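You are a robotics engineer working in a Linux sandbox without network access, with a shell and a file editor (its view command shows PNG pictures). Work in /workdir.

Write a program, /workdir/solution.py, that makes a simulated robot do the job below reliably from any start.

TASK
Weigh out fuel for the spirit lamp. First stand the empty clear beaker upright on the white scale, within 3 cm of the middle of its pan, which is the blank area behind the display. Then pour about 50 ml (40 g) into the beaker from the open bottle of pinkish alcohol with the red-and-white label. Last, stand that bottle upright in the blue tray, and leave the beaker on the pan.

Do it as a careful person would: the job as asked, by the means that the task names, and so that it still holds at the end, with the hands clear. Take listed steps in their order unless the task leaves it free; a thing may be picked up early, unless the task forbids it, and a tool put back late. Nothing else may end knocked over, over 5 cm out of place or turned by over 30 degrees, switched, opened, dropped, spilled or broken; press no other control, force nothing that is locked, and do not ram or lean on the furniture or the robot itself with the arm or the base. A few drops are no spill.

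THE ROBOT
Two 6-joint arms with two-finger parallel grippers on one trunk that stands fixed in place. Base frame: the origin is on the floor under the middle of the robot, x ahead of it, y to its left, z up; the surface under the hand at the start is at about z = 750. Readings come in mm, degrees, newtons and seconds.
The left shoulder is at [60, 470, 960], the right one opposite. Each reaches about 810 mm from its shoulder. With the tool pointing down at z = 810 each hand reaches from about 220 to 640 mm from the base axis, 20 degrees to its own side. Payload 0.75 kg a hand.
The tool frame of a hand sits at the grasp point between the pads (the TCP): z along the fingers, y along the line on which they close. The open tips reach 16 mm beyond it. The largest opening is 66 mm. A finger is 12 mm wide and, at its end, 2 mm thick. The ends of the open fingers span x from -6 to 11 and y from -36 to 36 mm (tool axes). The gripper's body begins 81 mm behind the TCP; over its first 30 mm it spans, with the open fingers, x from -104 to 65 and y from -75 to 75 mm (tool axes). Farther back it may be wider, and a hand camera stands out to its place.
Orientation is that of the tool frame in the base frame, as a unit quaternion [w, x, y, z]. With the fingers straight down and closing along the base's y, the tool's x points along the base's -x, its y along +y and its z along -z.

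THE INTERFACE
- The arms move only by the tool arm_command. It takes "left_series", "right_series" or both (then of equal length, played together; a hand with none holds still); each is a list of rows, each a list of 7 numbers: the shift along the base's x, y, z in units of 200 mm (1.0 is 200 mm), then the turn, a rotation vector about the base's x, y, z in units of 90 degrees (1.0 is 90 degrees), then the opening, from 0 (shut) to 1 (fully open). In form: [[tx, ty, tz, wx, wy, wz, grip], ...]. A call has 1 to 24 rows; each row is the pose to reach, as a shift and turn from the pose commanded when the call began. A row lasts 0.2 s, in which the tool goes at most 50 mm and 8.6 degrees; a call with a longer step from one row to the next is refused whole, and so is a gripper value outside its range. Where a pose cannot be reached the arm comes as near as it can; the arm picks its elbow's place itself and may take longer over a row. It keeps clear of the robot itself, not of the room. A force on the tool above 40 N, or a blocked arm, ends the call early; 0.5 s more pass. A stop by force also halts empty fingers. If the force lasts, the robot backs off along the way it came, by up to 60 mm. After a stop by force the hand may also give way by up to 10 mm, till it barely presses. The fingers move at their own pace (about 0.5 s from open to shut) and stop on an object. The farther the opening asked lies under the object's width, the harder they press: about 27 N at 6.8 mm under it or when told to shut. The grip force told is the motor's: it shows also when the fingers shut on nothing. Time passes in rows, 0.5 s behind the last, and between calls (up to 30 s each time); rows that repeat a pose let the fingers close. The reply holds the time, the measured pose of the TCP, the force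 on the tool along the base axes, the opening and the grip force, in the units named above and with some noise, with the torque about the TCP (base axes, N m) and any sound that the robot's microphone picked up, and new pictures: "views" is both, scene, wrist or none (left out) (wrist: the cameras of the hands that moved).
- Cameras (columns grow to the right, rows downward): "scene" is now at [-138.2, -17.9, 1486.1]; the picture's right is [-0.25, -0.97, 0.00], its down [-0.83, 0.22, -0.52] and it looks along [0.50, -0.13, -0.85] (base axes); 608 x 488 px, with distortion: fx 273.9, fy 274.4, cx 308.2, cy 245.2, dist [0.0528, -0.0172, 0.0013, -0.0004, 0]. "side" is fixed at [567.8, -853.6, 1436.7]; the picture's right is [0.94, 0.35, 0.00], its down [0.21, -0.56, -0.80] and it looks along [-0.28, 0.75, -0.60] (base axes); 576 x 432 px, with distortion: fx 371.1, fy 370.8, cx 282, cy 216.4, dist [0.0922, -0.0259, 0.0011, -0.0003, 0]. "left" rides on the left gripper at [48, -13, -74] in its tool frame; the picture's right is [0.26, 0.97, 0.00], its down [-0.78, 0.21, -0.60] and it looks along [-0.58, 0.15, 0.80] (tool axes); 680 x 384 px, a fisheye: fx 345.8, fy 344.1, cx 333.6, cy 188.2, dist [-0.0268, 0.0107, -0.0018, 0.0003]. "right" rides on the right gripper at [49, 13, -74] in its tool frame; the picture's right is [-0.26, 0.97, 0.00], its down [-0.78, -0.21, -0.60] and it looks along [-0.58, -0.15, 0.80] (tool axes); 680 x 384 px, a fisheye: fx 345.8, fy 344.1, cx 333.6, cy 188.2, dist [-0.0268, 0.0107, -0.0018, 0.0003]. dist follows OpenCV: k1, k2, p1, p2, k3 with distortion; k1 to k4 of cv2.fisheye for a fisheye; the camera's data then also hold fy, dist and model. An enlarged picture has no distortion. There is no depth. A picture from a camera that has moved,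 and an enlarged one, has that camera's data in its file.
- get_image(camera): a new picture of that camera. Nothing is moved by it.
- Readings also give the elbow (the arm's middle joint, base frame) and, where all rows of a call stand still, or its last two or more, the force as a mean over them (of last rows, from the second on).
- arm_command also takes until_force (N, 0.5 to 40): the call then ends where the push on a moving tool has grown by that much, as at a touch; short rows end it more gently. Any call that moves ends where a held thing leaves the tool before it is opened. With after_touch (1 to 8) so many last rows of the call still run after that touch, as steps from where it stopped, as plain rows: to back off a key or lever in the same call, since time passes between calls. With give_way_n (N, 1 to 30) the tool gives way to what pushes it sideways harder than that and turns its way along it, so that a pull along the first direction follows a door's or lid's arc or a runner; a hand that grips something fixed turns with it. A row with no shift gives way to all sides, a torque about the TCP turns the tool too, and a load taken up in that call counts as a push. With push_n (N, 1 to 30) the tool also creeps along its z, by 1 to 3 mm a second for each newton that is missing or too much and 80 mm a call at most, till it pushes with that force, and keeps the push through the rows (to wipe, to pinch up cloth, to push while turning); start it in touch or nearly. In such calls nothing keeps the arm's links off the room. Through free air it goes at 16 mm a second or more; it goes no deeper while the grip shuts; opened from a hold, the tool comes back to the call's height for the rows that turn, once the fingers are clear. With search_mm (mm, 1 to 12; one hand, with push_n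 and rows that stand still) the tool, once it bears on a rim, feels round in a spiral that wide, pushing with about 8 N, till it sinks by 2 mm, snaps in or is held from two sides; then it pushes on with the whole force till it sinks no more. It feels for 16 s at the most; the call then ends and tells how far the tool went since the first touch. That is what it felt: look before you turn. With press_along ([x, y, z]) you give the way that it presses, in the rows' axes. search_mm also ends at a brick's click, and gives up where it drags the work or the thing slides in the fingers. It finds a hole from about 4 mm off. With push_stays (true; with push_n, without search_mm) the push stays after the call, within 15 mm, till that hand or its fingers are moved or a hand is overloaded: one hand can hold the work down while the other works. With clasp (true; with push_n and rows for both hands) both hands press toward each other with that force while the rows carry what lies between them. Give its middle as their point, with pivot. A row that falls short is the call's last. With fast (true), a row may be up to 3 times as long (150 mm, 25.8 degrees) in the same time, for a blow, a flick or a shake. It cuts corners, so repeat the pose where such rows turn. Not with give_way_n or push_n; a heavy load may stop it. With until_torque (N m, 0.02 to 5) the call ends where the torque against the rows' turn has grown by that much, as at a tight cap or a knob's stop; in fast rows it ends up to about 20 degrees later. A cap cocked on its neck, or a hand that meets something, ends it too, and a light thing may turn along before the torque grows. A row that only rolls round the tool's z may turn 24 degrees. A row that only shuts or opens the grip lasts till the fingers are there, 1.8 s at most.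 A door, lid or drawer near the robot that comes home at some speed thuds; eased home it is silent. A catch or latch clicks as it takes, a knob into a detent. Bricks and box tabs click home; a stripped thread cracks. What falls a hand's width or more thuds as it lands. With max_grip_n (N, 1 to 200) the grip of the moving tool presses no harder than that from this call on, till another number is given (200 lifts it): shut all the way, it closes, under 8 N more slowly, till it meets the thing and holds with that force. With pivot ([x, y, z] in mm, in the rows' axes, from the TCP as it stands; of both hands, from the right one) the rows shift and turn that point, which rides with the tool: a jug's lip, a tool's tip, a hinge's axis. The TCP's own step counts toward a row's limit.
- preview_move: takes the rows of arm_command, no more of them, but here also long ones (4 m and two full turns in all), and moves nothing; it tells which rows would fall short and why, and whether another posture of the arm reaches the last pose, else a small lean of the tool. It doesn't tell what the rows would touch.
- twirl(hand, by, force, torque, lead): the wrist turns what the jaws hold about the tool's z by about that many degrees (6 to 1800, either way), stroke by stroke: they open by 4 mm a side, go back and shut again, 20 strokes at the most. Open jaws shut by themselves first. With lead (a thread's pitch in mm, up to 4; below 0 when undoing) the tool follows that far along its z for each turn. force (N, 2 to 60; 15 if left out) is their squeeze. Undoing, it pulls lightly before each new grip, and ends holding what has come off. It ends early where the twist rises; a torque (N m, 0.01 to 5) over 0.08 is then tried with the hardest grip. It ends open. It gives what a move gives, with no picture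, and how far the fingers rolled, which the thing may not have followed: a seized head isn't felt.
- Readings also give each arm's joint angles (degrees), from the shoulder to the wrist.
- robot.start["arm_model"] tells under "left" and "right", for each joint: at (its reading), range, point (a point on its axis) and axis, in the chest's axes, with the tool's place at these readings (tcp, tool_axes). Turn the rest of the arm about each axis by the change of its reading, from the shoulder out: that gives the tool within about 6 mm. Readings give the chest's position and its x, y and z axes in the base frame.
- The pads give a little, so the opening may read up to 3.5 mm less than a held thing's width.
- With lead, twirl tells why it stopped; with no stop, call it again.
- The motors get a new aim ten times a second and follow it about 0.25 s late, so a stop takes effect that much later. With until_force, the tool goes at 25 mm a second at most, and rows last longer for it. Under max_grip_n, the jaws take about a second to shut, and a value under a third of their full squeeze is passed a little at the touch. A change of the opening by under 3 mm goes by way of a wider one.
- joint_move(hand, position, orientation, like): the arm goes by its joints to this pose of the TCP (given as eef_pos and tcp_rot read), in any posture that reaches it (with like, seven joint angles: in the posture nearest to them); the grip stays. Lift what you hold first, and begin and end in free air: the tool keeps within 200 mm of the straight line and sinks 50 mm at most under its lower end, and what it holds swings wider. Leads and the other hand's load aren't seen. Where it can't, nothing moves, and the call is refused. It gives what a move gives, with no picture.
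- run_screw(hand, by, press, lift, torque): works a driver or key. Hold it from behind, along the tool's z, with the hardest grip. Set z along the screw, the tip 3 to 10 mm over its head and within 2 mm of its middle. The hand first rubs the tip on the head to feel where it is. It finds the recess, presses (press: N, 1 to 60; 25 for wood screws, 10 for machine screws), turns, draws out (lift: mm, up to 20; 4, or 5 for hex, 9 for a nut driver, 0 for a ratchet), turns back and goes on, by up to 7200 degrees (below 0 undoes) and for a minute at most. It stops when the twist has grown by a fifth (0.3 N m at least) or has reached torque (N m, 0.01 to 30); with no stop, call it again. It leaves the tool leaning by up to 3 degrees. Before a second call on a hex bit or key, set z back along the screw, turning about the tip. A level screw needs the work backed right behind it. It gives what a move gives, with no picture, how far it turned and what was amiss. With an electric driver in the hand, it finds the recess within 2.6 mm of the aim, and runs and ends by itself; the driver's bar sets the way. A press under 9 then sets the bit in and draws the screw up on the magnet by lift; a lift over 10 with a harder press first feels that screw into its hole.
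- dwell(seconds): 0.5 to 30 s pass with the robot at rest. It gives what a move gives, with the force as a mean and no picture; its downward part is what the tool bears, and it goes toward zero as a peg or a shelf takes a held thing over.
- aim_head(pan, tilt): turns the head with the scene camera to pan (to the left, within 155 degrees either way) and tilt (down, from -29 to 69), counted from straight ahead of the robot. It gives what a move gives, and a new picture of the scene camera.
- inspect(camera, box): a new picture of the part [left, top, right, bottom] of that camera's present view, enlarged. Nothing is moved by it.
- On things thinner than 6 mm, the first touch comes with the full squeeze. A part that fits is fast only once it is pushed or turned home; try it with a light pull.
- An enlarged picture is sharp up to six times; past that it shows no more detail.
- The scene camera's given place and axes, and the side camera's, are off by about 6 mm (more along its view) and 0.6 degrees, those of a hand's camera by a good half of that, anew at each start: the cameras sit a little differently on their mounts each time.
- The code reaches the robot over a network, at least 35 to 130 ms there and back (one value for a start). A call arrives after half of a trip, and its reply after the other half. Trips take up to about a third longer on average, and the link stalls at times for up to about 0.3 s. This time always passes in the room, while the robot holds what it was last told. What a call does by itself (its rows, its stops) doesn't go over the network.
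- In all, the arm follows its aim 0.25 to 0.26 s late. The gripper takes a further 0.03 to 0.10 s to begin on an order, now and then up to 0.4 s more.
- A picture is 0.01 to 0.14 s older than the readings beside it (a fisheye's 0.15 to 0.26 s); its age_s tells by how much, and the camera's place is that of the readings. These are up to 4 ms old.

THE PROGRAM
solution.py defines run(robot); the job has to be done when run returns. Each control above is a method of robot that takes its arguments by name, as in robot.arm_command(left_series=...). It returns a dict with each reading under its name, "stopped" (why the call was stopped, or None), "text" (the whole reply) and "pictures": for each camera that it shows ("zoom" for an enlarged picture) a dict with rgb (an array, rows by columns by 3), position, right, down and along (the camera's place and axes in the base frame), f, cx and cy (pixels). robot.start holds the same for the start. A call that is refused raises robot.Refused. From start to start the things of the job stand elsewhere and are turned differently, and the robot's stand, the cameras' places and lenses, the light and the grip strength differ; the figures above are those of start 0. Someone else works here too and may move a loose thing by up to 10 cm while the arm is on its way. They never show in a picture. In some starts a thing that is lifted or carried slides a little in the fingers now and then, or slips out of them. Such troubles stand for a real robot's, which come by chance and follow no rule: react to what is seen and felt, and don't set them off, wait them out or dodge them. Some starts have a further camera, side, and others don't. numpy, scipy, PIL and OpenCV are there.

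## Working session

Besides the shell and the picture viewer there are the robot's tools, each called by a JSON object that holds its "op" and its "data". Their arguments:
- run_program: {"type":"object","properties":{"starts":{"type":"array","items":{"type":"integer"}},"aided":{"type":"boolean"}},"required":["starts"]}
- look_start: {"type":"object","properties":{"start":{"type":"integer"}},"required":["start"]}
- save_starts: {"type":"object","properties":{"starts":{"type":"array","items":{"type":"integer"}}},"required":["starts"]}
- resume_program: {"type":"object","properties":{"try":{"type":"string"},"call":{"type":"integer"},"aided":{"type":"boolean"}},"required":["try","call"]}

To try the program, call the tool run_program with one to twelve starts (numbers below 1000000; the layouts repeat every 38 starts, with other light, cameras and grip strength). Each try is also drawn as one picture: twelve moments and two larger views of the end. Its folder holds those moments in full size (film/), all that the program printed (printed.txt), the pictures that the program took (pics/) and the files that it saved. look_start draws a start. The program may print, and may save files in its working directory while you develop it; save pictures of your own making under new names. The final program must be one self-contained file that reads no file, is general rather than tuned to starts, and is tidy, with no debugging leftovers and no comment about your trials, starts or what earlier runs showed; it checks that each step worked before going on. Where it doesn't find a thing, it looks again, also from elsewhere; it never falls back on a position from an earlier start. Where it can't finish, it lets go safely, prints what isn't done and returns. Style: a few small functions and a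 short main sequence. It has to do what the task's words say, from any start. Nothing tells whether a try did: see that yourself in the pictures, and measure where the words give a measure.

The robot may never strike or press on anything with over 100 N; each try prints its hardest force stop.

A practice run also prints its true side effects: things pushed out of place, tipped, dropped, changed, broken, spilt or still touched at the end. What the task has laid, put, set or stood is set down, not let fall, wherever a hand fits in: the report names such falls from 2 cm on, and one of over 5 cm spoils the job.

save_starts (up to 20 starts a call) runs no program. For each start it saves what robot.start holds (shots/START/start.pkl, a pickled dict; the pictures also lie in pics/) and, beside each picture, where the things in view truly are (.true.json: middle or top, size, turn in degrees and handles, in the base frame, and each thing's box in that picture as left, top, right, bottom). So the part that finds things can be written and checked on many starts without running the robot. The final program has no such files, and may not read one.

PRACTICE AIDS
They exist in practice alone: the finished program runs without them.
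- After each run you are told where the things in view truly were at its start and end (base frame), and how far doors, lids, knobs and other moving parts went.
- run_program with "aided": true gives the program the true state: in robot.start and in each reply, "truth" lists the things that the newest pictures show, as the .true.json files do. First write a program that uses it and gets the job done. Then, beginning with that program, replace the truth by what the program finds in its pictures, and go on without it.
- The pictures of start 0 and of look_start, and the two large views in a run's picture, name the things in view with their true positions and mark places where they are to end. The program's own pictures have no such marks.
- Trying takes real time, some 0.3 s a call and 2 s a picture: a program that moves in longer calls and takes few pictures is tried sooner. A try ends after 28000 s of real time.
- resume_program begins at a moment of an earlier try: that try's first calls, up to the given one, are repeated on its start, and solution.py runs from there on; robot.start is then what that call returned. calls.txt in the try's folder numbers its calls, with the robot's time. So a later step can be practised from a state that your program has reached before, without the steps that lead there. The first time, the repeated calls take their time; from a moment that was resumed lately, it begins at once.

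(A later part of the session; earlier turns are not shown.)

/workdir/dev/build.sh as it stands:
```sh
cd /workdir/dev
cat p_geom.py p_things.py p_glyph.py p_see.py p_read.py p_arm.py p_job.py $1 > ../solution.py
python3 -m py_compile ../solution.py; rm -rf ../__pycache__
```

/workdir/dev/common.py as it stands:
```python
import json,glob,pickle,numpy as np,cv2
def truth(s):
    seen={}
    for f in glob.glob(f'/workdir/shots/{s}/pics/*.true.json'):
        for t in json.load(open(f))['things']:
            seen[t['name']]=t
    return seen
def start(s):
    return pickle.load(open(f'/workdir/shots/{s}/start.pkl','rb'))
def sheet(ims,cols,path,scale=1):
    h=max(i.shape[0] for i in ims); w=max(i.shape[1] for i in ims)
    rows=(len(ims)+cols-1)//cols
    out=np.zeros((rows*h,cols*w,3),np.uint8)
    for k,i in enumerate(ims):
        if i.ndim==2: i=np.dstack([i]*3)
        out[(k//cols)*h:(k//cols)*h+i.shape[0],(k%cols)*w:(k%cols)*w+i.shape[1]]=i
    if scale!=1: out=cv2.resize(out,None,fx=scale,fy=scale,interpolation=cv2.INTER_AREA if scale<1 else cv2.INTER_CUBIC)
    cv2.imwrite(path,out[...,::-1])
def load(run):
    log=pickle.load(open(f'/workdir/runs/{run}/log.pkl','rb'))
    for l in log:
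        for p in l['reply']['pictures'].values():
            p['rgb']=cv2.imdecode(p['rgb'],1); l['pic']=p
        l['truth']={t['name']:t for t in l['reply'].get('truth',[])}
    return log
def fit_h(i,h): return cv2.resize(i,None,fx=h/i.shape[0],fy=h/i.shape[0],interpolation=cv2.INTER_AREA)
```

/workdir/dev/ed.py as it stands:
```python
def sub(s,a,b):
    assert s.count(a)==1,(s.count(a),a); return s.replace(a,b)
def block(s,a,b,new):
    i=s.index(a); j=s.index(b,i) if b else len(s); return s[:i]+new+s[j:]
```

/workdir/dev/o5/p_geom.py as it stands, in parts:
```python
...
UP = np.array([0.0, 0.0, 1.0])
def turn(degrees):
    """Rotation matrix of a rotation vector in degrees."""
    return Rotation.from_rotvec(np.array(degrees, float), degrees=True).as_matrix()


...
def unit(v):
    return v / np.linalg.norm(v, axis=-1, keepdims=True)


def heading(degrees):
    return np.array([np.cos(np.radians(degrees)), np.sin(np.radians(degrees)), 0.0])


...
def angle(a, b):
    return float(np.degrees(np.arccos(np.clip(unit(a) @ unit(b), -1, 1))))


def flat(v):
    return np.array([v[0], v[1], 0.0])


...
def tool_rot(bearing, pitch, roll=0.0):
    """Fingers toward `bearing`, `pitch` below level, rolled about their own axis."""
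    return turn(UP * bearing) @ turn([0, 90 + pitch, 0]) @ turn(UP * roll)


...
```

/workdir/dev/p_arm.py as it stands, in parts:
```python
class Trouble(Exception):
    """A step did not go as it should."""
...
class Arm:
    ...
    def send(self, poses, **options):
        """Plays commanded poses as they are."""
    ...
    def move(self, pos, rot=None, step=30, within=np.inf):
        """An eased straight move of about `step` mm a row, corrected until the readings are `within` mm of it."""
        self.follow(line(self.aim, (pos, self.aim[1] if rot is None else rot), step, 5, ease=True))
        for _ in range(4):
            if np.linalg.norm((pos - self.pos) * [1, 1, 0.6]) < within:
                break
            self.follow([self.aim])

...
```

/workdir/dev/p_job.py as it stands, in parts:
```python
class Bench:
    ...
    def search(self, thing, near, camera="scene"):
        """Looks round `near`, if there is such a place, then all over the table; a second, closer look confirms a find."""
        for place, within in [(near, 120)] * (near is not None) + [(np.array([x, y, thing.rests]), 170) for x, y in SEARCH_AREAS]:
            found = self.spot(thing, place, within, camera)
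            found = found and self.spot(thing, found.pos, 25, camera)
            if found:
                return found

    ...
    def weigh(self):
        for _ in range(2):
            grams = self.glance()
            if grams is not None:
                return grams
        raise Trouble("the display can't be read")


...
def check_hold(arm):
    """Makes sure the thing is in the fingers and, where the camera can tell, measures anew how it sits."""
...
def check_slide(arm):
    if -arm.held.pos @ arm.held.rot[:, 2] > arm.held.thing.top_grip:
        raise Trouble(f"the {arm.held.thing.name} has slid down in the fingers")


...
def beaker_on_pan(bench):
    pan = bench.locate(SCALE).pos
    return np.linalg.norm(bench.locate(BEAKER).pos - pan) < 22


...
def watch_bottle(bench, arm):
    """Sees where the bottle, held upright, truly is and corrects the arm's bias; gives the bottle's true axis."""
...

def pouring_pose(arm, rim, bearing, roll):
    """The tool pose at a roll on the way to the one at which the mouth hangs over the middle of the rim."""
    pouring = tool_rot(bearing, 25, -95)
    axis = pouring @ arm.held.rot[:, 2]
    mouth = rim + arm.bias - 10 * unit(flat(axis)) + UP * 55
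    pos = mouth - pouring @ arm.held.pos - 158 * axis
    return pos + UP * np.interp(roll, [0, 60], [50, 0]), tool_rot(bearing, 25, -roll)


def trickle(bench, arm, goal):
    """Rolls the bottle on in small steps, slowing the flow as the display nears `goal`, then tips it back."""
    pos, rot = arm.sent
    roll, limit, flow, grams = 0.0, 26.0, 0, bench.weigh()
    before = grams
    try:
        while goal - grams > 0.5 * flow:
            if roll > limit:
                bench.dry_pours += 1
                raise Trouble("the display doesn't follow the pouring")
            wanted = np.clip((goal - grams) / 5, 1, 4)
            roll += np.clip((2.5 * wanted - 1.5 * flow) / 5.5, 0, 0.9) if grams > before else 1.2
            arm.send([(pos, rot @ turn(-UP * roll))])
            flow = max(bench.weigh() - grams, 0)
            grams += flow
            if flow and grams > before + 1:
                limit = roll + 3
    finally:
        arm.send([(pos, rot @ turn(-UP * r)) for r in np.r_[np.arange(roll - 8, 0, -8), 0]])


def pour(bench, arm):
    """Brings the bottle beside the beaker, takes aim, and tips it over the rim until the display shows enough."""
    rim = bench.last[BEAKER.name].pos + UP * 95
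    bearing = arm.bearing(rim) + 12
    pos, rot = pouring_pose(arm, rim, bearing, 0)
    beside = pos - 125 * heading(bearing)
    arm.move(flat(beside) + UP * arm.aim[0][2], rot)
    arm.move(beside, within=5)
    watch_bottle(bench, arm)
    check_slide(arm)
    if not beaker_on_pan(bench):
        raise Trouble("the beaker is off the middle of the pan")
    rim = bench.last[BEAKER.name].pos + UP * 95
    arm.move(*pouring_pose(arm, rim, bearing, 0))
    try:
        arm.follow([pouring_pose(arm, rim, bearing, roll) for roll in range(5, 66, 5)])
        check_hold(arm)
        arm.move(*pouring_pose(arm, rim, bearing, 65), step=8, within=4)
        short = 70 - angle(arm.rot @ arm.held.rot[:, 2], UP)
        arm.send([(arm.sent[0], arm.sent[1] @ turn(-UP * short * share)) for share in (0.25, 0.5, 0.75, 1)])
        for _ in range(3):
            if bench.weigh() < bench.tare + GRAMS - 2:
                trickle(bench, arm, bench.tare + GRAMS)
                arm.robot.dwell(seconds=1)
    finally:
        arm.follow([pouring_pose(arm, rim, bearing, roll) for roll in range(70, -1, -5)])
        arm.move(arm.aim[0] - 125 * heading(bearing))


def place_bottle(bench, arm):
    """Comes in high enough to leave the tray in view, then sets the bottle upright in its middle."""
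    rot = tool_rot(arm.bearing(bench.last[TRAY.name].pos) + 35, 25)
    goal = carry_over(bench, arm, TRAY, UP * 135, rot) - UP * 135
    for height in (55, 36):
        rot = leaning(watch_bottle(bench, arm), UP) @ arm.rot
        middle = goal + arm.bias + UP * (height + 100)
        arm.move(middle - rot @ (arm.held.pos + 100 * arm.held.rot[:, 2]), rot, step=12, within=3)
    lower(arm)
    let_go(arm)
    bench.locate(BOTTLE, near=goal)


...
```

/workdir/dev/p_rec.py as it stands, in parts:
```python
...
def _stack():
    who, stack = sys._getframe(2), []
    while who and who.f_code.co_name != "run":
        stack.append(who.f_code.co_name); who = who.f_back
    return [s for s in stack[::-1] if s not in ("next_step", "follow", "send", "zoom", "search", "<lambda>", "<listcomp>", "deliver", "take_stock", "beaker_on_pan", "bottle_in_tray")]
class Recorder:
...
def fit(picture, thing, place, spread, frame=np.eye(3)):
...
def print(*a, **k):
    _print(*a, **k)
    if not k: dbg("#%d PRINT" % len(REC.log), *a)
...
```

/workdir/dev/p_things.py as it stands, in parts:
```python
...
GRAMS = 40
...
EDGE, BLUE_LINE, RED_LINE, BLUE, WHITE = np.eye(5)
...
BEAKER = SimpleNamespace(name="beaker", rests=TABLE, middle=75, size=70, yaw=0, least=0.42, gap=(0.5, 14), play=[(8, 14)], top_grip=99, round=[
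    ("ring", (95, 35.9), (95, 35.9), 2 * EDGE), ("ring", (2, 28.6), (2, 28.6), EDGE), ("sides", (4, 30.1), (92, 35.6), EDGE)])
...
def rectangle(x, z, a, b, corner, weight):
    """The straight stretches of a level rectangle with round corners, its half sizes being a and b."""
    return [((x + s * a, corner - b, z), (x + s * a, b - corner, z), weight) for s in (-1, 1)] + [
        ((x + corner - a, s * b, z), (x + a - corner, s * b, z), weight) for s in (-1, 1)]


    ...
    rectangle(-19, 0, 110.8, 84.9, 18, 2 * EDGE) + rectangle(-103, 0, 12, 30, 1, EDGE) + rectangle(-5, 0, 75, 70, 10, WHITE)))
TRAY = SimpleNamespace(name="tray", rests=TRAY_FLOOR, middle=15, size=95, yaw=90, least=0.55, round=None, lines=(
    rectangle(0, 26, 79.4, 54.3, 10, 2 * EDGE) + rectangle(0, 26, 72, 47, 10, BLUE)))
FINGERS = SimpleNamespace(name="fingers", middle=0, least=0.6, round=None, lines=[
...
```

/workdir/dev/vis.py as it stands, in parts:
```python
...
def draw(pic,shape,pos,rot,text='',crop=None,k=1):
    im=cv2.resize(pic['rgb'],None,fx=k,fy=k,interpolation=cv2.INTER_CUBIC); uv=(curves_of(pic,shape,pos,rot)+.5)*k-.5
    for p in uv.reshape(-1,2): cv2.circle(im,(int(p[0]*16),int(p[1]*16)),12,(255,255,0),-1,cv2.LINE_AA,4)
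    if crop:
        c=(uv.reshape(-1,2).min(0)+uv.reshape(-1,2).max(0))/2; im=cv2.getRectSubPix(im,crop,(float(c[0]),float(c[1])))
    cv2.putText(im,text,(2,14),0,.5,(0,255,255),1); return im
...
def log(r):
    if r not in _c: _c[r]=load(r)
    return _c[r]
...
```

```bash
cd /workdir/dev; cat > t11.py <<'E'
from vis import *
L=load('014_start49'); ims=[]
for n in (238,239):
    l=L[n-1]; f=l['fit']; pic=dict(l['pic'],position=f['position'])
    ims.append(fit_h(draw(pic,TRAY,f['pos'],f['rot'],'#%d %.2f'%(n,f['score'])),450))
sheet(ims,2,'/workdir/pics/tray49.png')
E
python3 t11.py; grep -h "fit.* tray" ../runs/01[34]_start*/trace.txt | awk '{n=NF; print}' | python3 -c "
import sys,re,numpy as np
for l in sys.stdin:
    m=re.search(r'tray (\S+) .*err \[(.*)\]',l)
    if m and float(m[1])>.5 and float(m[1])<.8: print(l.strip()[:120])
" | head -40
```

```text
#179 fit locate/spot tray 0.75 [ 530.5 -358.6  761.2] tilt 0.0 err [-6.5 -4.6  7.2]
#412 fit locate/spot tray 0.76 [ 514.1 -389.3  756.6] tilt 0.0 err [-4.9 -8.3  2.6]
#714 fit locate/spot tray 0.75 [ 513.8 -388.9  757.1] tilt 0.0 err [-5.2 -7.9  3.1]
#1016 fit locate/spot tray 0.75 [ 513.9 -389.   757. ] tilt 0.0 err [-5.1 -8.   3. ]
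#1319 fit locate/spot tray 0.75 [ 514.2 -389.1  756.7] tilt 0.0 err [-4.8 -8.1  2.7]
#165 fit locate/spot tray 0.71 [ 501.8 -262.1  747.1] tilt 0.0 err [ 5.8 -9.1 -6.9]
#181 fit locate/spot tray 0.73 [607.4 -88.1 743.4] tilt 0.0 err [-15.6   8.9 -10.6]
#182 fit locate/spot tray 0.75 [627.4 -98.4 746. ] tilt 0.0 err [ 4.4 -1.4 -8. ]
#183 fit locate/spot tray 0.77 [628.  -98.9 744.9] tilt 0.0 err [ 5.  -1.9 -9.1]
#181 fit locate/spot tray 0.76 [ 568.9 -314.9  751.4] tilt 0.0 err [18.9 -0.9 -2.6]
#209 fit locate/spot tray 0.68 [ 555.9 -342.   739.3] tilt 0.0 err [ 26.9   0.  -14.7]
#176 fit locate/spot tray 0.79 [ 549.8 -191.7  748.7] tilt 0.0 err [ 7.8 -9.7 -5.3]
#379 fit locate/spot tray 0.75 [ 565.5 -218.7  744.5] tilt 0.0 err [-0.5 -6.7 -9.5]
#683 fit locate/spot tray 0.75 [ 565.6 -218.6  744.7] tilt 0.0 err [-0.4 -6.6 -9.3]
#993 fit locate/spot tray 0.75 [ 565.6 -218.5  744.7] tilt 0.0 err [-0.4 -6.5 -9.3]
#1301 fit locate/spot tray 0.75 [ 565.6 -218.6  744.7] tilt 0.0 err [-0.4 -6.6 -9.3]
#1612 fit locate/spot tray 0.76 [ 565.6 -218.5  744.7] tilt 0.0 err [-0.4 -6.5 -9.3]
#215 fit locate/spot tray 0.71 [ 569.4 -280.5  745.9] tilt 0.0 err [12.4 -6.5 -8.1]
#53 fit locate/spot tray 0.75 [ 541.3 -305.4  777. ] tilt 0.0 err [-18.7  13.6  23. ]
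#181 fit locate/spot tray 0.68 [ 566.2 -314.6  754. ] tilt 0.0 err [ 6.2  4.4 -0. ]
#51 fit locate/spot tray 0.79 [ 515.6 -224.5  762.3] tilt 0.0 err [-13.4  -3.5   8.3]
#52 fit locate/spot tray 0.78 [ 512.6 -224.6  764.2] tilt 0.0 err [-16.4  -3.6  10.2]
#173 fit locate/spot tray 0.78 [ 530.4 -228.1  746.2] tilt 0.0 err [ 1.4 -7.1 -7.8]
#41 fit locate/spot tray 0.78 [ 538.3 -230.8  776.1] tilt 0.0 err [-24.7  10.2  22.1]
#167 fit locate/spot tray 0.71 [ 567.8 -241.5  746.2] tilt 0.0 err [ 4.8 -0.5 -7.8]
#215 fit locate/spot tray 0.76 [ 513.6 -389.   757.2] tilt 0.0 err [-5.4 -8.   3.2]
#207 fit locate/spot tray 0.68 [ 555.  -341.5  740.1] tilt 0.0 err [ 26.    0.5 -13.9]
#182 fit locate/spot tray 0.77 [ 566.8 -219.1  743.4] tilt 0.0 err [  0.8  -7.1 -10.6]
#173 fit locate/spot tray 0.75 [ 553.2 -461.3  746. ] tilt 0.0 err [  1.2 -13.3  -8. ]
#178 fit locate/spot tray 0.79 [ 434.7 -314.2  743.5] tilt 0.0 err [ -2.3   9.8 -10.5]
#198 fit locate/spot tray 0.68 [ 548.3 -221.2  746.8] tilt 0.0 err [20.3  2.8 -7.2]
#51 fit locate/spot tray 0.73 [ 540.3 -303.4  758. ] tilt 0.0 err [-29.7  -4.4   4. ]
#177 fit locate/spot tray 0.76 [ 573.9 -314.6  749.1] tilt 0.0 err [  3.9 -15.6  -4.9]
#213 fit locate/spot tray 0.66 [ 607.3 -410.3  732. ] tilt 0.0 err [  4.3  -7.3 -22. ]
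#214 fit locate/spot tray 0.67 [ 612.1 -396.7  755. ] tilt 0.0 err [9.1 6.3 1. ]
#215 fit locate/spot tray 0.67 [ 619.3 -402.6  749.1] tilt 0.0 err [16.3  0.4 -4.9]
#227 fit locate/spot tray 0.69 [ 536.3 -363.5  757.3] tilt 0.0 err [-3.7  9.5  3.3]
#104 fit locate/spot tray 0.76 [ 540.4 -397.6  764.2] tilt 0.0 err [-37.6  20.4  10.2]
#238 fit locate/spot tray 0.76 [ 556.6 -405.7  747.1] tilt 0.0 err [-21.4  12.3  -6.9]
#239 fit locate/spot tray 0.75 [ 584.3 -417.8  746.5] tilt 0.0 err [ 6.3  0.2 -7.5]
```

View /workdir/pics/tray49.png

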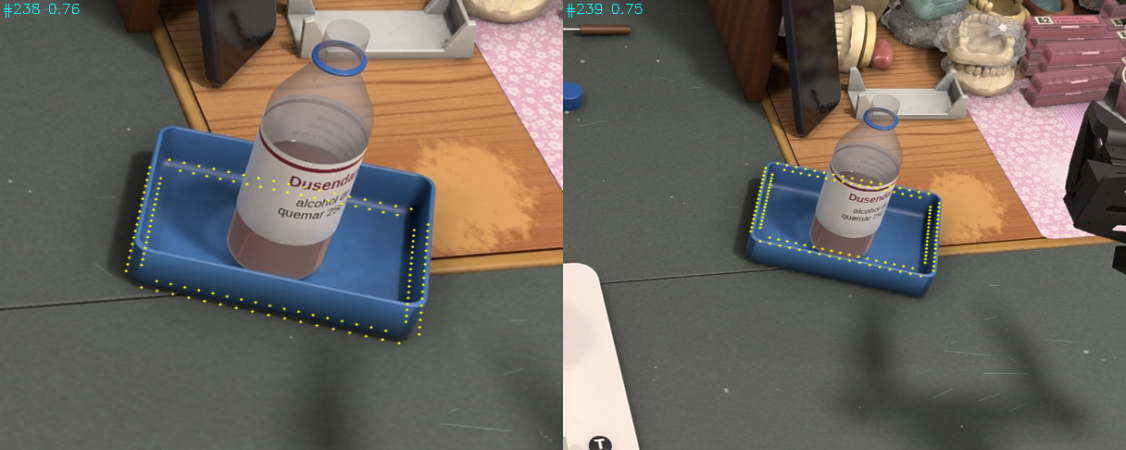

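```bash
cd /workdir/dev; nproc; cat > t13.py <<'E'
from vis import *
import glob,sys
from multiprocessing import Pool
D=[]
if not os.path.exists('/tmp/tray.pkl'):
    for d in sorted(glob.glob('/workdir/runs/01[1234]_start*')):
        r=d.split('/')[-1]; L=pickle.load(open(d+'/log.pkl','rb')); k={}; c=0
        for l in L:
            k.update({t['name']:t for t in l['reply'].get('truth',[])})
            f=l.get('fit')
            if f and f['thing']=='tray' and c<7:
                c+=1
                p=dict(l['reply']['pictures']['zoom'],position=f['position']); D.append((r,l['n'],p,f,np.array(k['finished tray']['top'])))
    pickle.dump(D,open('/tmp/tray.pkl','wb'))
D=pickle.load(open('/tmp/tray.pkl','rb'))
V={'old':TRAY.lines,
 'floor':rectangle(0,26,79.4,54.3,10,2*EDGE)+rectangle(0,26,72,47,10,BLUE)+rectangle(0,0,70,45,10,BLUE),
 'floor+edge':rectangle(0,26,79.4,54.3,10,2*EDGE)+rectangle(0,26,72,47,10,BLUE)+rectangle(0,0,70,45,10,BLUE)+rectangle(0,-4,76,51,10,EDGE),
 'low':rectangle(0,26,79.4,54.3,10,2*EDGE)+rectangle(0,26,74,49,10,BLUE/2)+rectangle(0,0,72,47,10,BLUE/2),
}
def one(a):
    v,i=a; r,n,p,f,t=D[i]; p=dict(p,rgb=cv2.imdecode(p['rgb'],1))
    T=SimpleNamespace(**vars(TRAY)); T.lines=V[v]
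    g=fit(p,T,f['place'],f['spread'],f['frame']); ray=g.pos-p['position']; q=g.pos+ray*(754-g.pos[2])/ray[2]
    return g.score,(q-t)[:2],bool(np.all(np.abs(t-f['place'])[:2]<f['spread'][0]))
if __name__=='__main__':
  cv2.setNumThreads(1)
  with Pool(os.cpu_count()) as P:
    for v in sys.argv[1:]:
        R=P.map(one,[(v,i) for i in range(len(D))])
        ins=[(s,e,D[i][0],D[i][1]) for i,(s,e,ok) in enumerate(R) if ok]; outs=[(s,e,D[i][0],D[i][1]) for i,(s,e,ok) in enumerate(R) if not ok]
        print(v,len(ins),'min score %.2f'%min(s for s,*_ in ins),'median err %.1f'%np.median([np.linalg.norm(e) for s,e,*_ in ins]),'| out-of-window scores',sorted(round(float(s),2) for s,e,*_ in outs if np.linalg.norm(e)>20)[-6:])
        print('   ',[(r[:3]+r[9:],n,round(float(s),2),e.round().tolist()) for s,e,r,n in ins if np.linalg.norm(e)>19])
E
OMP_NUM_THREADS=1 OPENBLAS_NUM_THREADS=1 timeout 570 python3 t13.py old floor floor+edge low
```

```text
2
old 130 min score 0.50 median err 10.0 | out-of-window scores [0.73, 0.73, 0.73, 0.75, 0.76, 0.93]
    [('0111', 186, 0.79, [21.0, 13.0]), ('0111', 216, 0.76, [19.0, 15.0]), ('01211', 190, 0.7, [-25.0, 15.0]), ('01211', 191, 0.67, [-23.0, 14.0]), ('01211', 192, 0.7, [-25.0, 15.0]), ('01214', 157, 0.7, [-26.0, 10.0]), ('01214', 158, 0.69, [-26.0, 10.0]), ('01215', 159, 0.66, [-1.0, 19.0]), ('01314', 181, 0.73, [-26.0, 10.0]), ('01449', 238, 0.76, [-28.0, 16.0]), ('01449', 240, 0.77, [-28.0, 16.0])]
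floor 130 min score 0.45 median err 9.6 | out-of-window scores [0.57, 0.64, 0.68, 0.71, 0.71, 0.94]
    [('0111', 186, 0.82, [21.0, 13.0]), ('0111', 216, 0.75, [19.0, 15.0])]
floor+edge 130 min score 0.35 median err 9.6 | out-of-window scores [0.48, 0.54, 0.55, 0.57, 0.59, 0.8]
    [('0111', 186, 0.71, [21.0, 13.0]), ('0111', 216, 0.64, [19.0, 15.0])]
low 130 min score 0.45 median err 9.6 | out-of-window scores [0.64, 0.65, 0.66, 0.67, 0.67, 0.93]
    [('0111', 186, 0.81, [21.0, 13.0]), ('0111', 216, 0.76, [19.0, 15.0]), ('01211', 192, 0.64, [-25.0, 15.0])]
```

```bash
cd /workdir/dev; cat > t14.py <<'E'
from t13 import *
def absent(i):
    r,n,p,f,t=D[i]; p=dict(p,rgb=cv2.imdecode(p['rgb'],1))
    T=SimpleNamespace(**vars(TRAY)); T.lines=V['floor']
    g=fit(p,T,f['place'],f['spread'],f['frame']); ray=g.pos-p['position']; q=g.pos+ray*(754-g.pos[2])/ray[2]
    return round(float(g.score),2),int(np.linalg.norm((q-t)[:2])),r[:3]+r[9:],n,int(f['spread'][0]),round(float(f['score']),2)
if __name__=='__main__':
    cv2.setNumThreads(1)
    with Pool(2) as P: R=P.map(absent,range(len(D)))
    print('true, weakest',sorted(r for r in R if r[1]<28)[:8])
    print('false, strongest',sorted(r for r in R if r[1]>=28)[::-1][:14])
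E
OMP_NUM_THREADS=1 OPENBLAS_NUM_THREADS=1 timeout 570 python3 t14.py
```

```text
true, weakest [(0.45, 15, '01215', 169, 40, 0.5), (0.47, 20, '01313', 51, 170, 0.41), (0.57, 11, '0129', 215, 40, 0.57), (0.6, 2, '0125', 185, 40, 0.6), (0.61, 12, '01215', 160, 25, 0.67), (0.61, 17, '01215', 159, 120, 0.66), (0.61, 18, '01215', 158, 40, 0.67), (0.62, 11, '0127', 216, 40, 0.61)]
false, strongest [(0.71, 32, '01449', 104, 170, 0.76), (0.68, 30, '01211', 87, 170, 0.73), (0.57, 43, '0127', 102, 170, 0.56), (0.4, 42, '01445', 85, 170, 0.37), (0.35, 37, '01319', 87, 170, 0.32), (0.34, 67, '01214', 51, 170, 0.31), (0.33, 67, '01314', 52, 170, 0.31), (0.27, 92, '01442', 51, 170, 0.24), (0.25, 313, '0127', 101, 170, 0.43), (0.24, 262, '01447', 99, 170, 0.42), (0.24, 262, '01310', 82, 170, 0.42), (0.23, 332, '01449', 103, 170, 0.41), (0.23, 262, '01410', 83, 170, 0.41), (0.22, 400, '0111', 88, 170, 0.4)]
```

```bash
cd /workdir/dev; python3 - <<'E'
from ed import *
t=open('p_things.py').read()
t=sub(t,'''size=95, yaw=90, least=0.55, round=None, lines=(
    rectangle(0, 26, 79.4, 54.3, 10, 2 * EDGE) + rectangle(0, 26, 72, 47, 10, BLUE)))''','''size=95, yaw=90, least=0.5, round=None, lines=(
    rectangle(0, 26, 79.4, 54.3, 10, 2 * EDGE) + rectangle(0, 26, 72, 47, 10, BLUE) + rectangle(0, 0, 70, 45, 10, BLUE)))''')
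open('p_things.py','w').write(t)
s=open('p_job.py').read()
s=sub(s,'while goal - grams > 0.5 * flow:','while goal - grams > flow / 3:')
s=block(s,'def pouring_pose(','def trickle(','''def pouring_pose(arm, rim, bearing, roll):
    """The tool pose at a roll on the way to the one at which the mouth hangs over the rim; higher while upright."""
    pouring = tool_rot(bearing, 25, -95)
    axis = pouring @ arm.held.rot[:, 2]
    mouth = rim + arm.bias - 10 * unit(flat(axis)) + UP * 55
    pos = mouth - pouring @ arm.held.pos - 158 * axis
    return pos + UP * np.interp(roll, [0, 60], [50, 0]), tool_rot(bearing, 25, -roll)


''')
s=block(s,'def pour(bench','def place_bottle(','''def take_aim(bench, arm, bearing):
    """Holds the bottle upright beside the beaker and sees where both are; gives the middle of the beaker's rim."""
    pos, rot = pouring_pose(arm, bench.last[BEAKER.name].pos + UP * 95, bearing, 0)
    beside = pos - 125 * heading(bearing)
    arm.move(flat(beside) + UP * arm.aim[0][2], rot)
    arm.move(beside, within=5)
    watch_bottle(bench, arm)
    check_slide(arm)
    if not beaker_on_pan(bench):
        raise Trouble("the beaker is off the middle of the pan")
    return bench.last[BEAKER.name].pos + UP * 95


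def pour(bench, arm):
    """Tips the bottle over the beaker until the display shows enough, and rights it again whatever happens."""
    bearing = arm.bearing(bench.last[BEAKER.name].pos) + 12
    rim = take_aim(bench, arm, bearing)
    arm.move(*pouring_pose(arm, rim, bearing, 0))
    try:
        arm.move(*pouring_pose(arm, rim, bearing, 65), step=3)
        check_hold(arm)
        arm.move(*pouring_pose(arm, rim, bearing, 65), step=8, within=4)
        short = 70 - angle(arm.rot @ arm.held.rot[:, 2], UP)
        arm.send([(arm.sent[0], arm.sent[1] @ turn(-UP * short * share)) for share in (0.25, 0.5, 0.75, 1)])
        for _ in range(3):
            if bench.weigh() < bench.tare + GRAMS - 2:
                trickle(bench, arm, bench.tare + GRAMS)
                arm.robot.dwell(seconds=1)
    finally:
        arm.move(*pouring_pose(arm, rim, bearing, 0), step=3)
        arm.move(arm.aim[0] - 125 * heading(bearing))


''')
open('p_job.py','w').write(s)
r=open('p_rec.py').read()
r=sub(r,'"deliver", ','"take_aim", ')
open('p_rec.py','w').write(r)
E
sh build.sh p_rec.py
```

```text
(no output)
```

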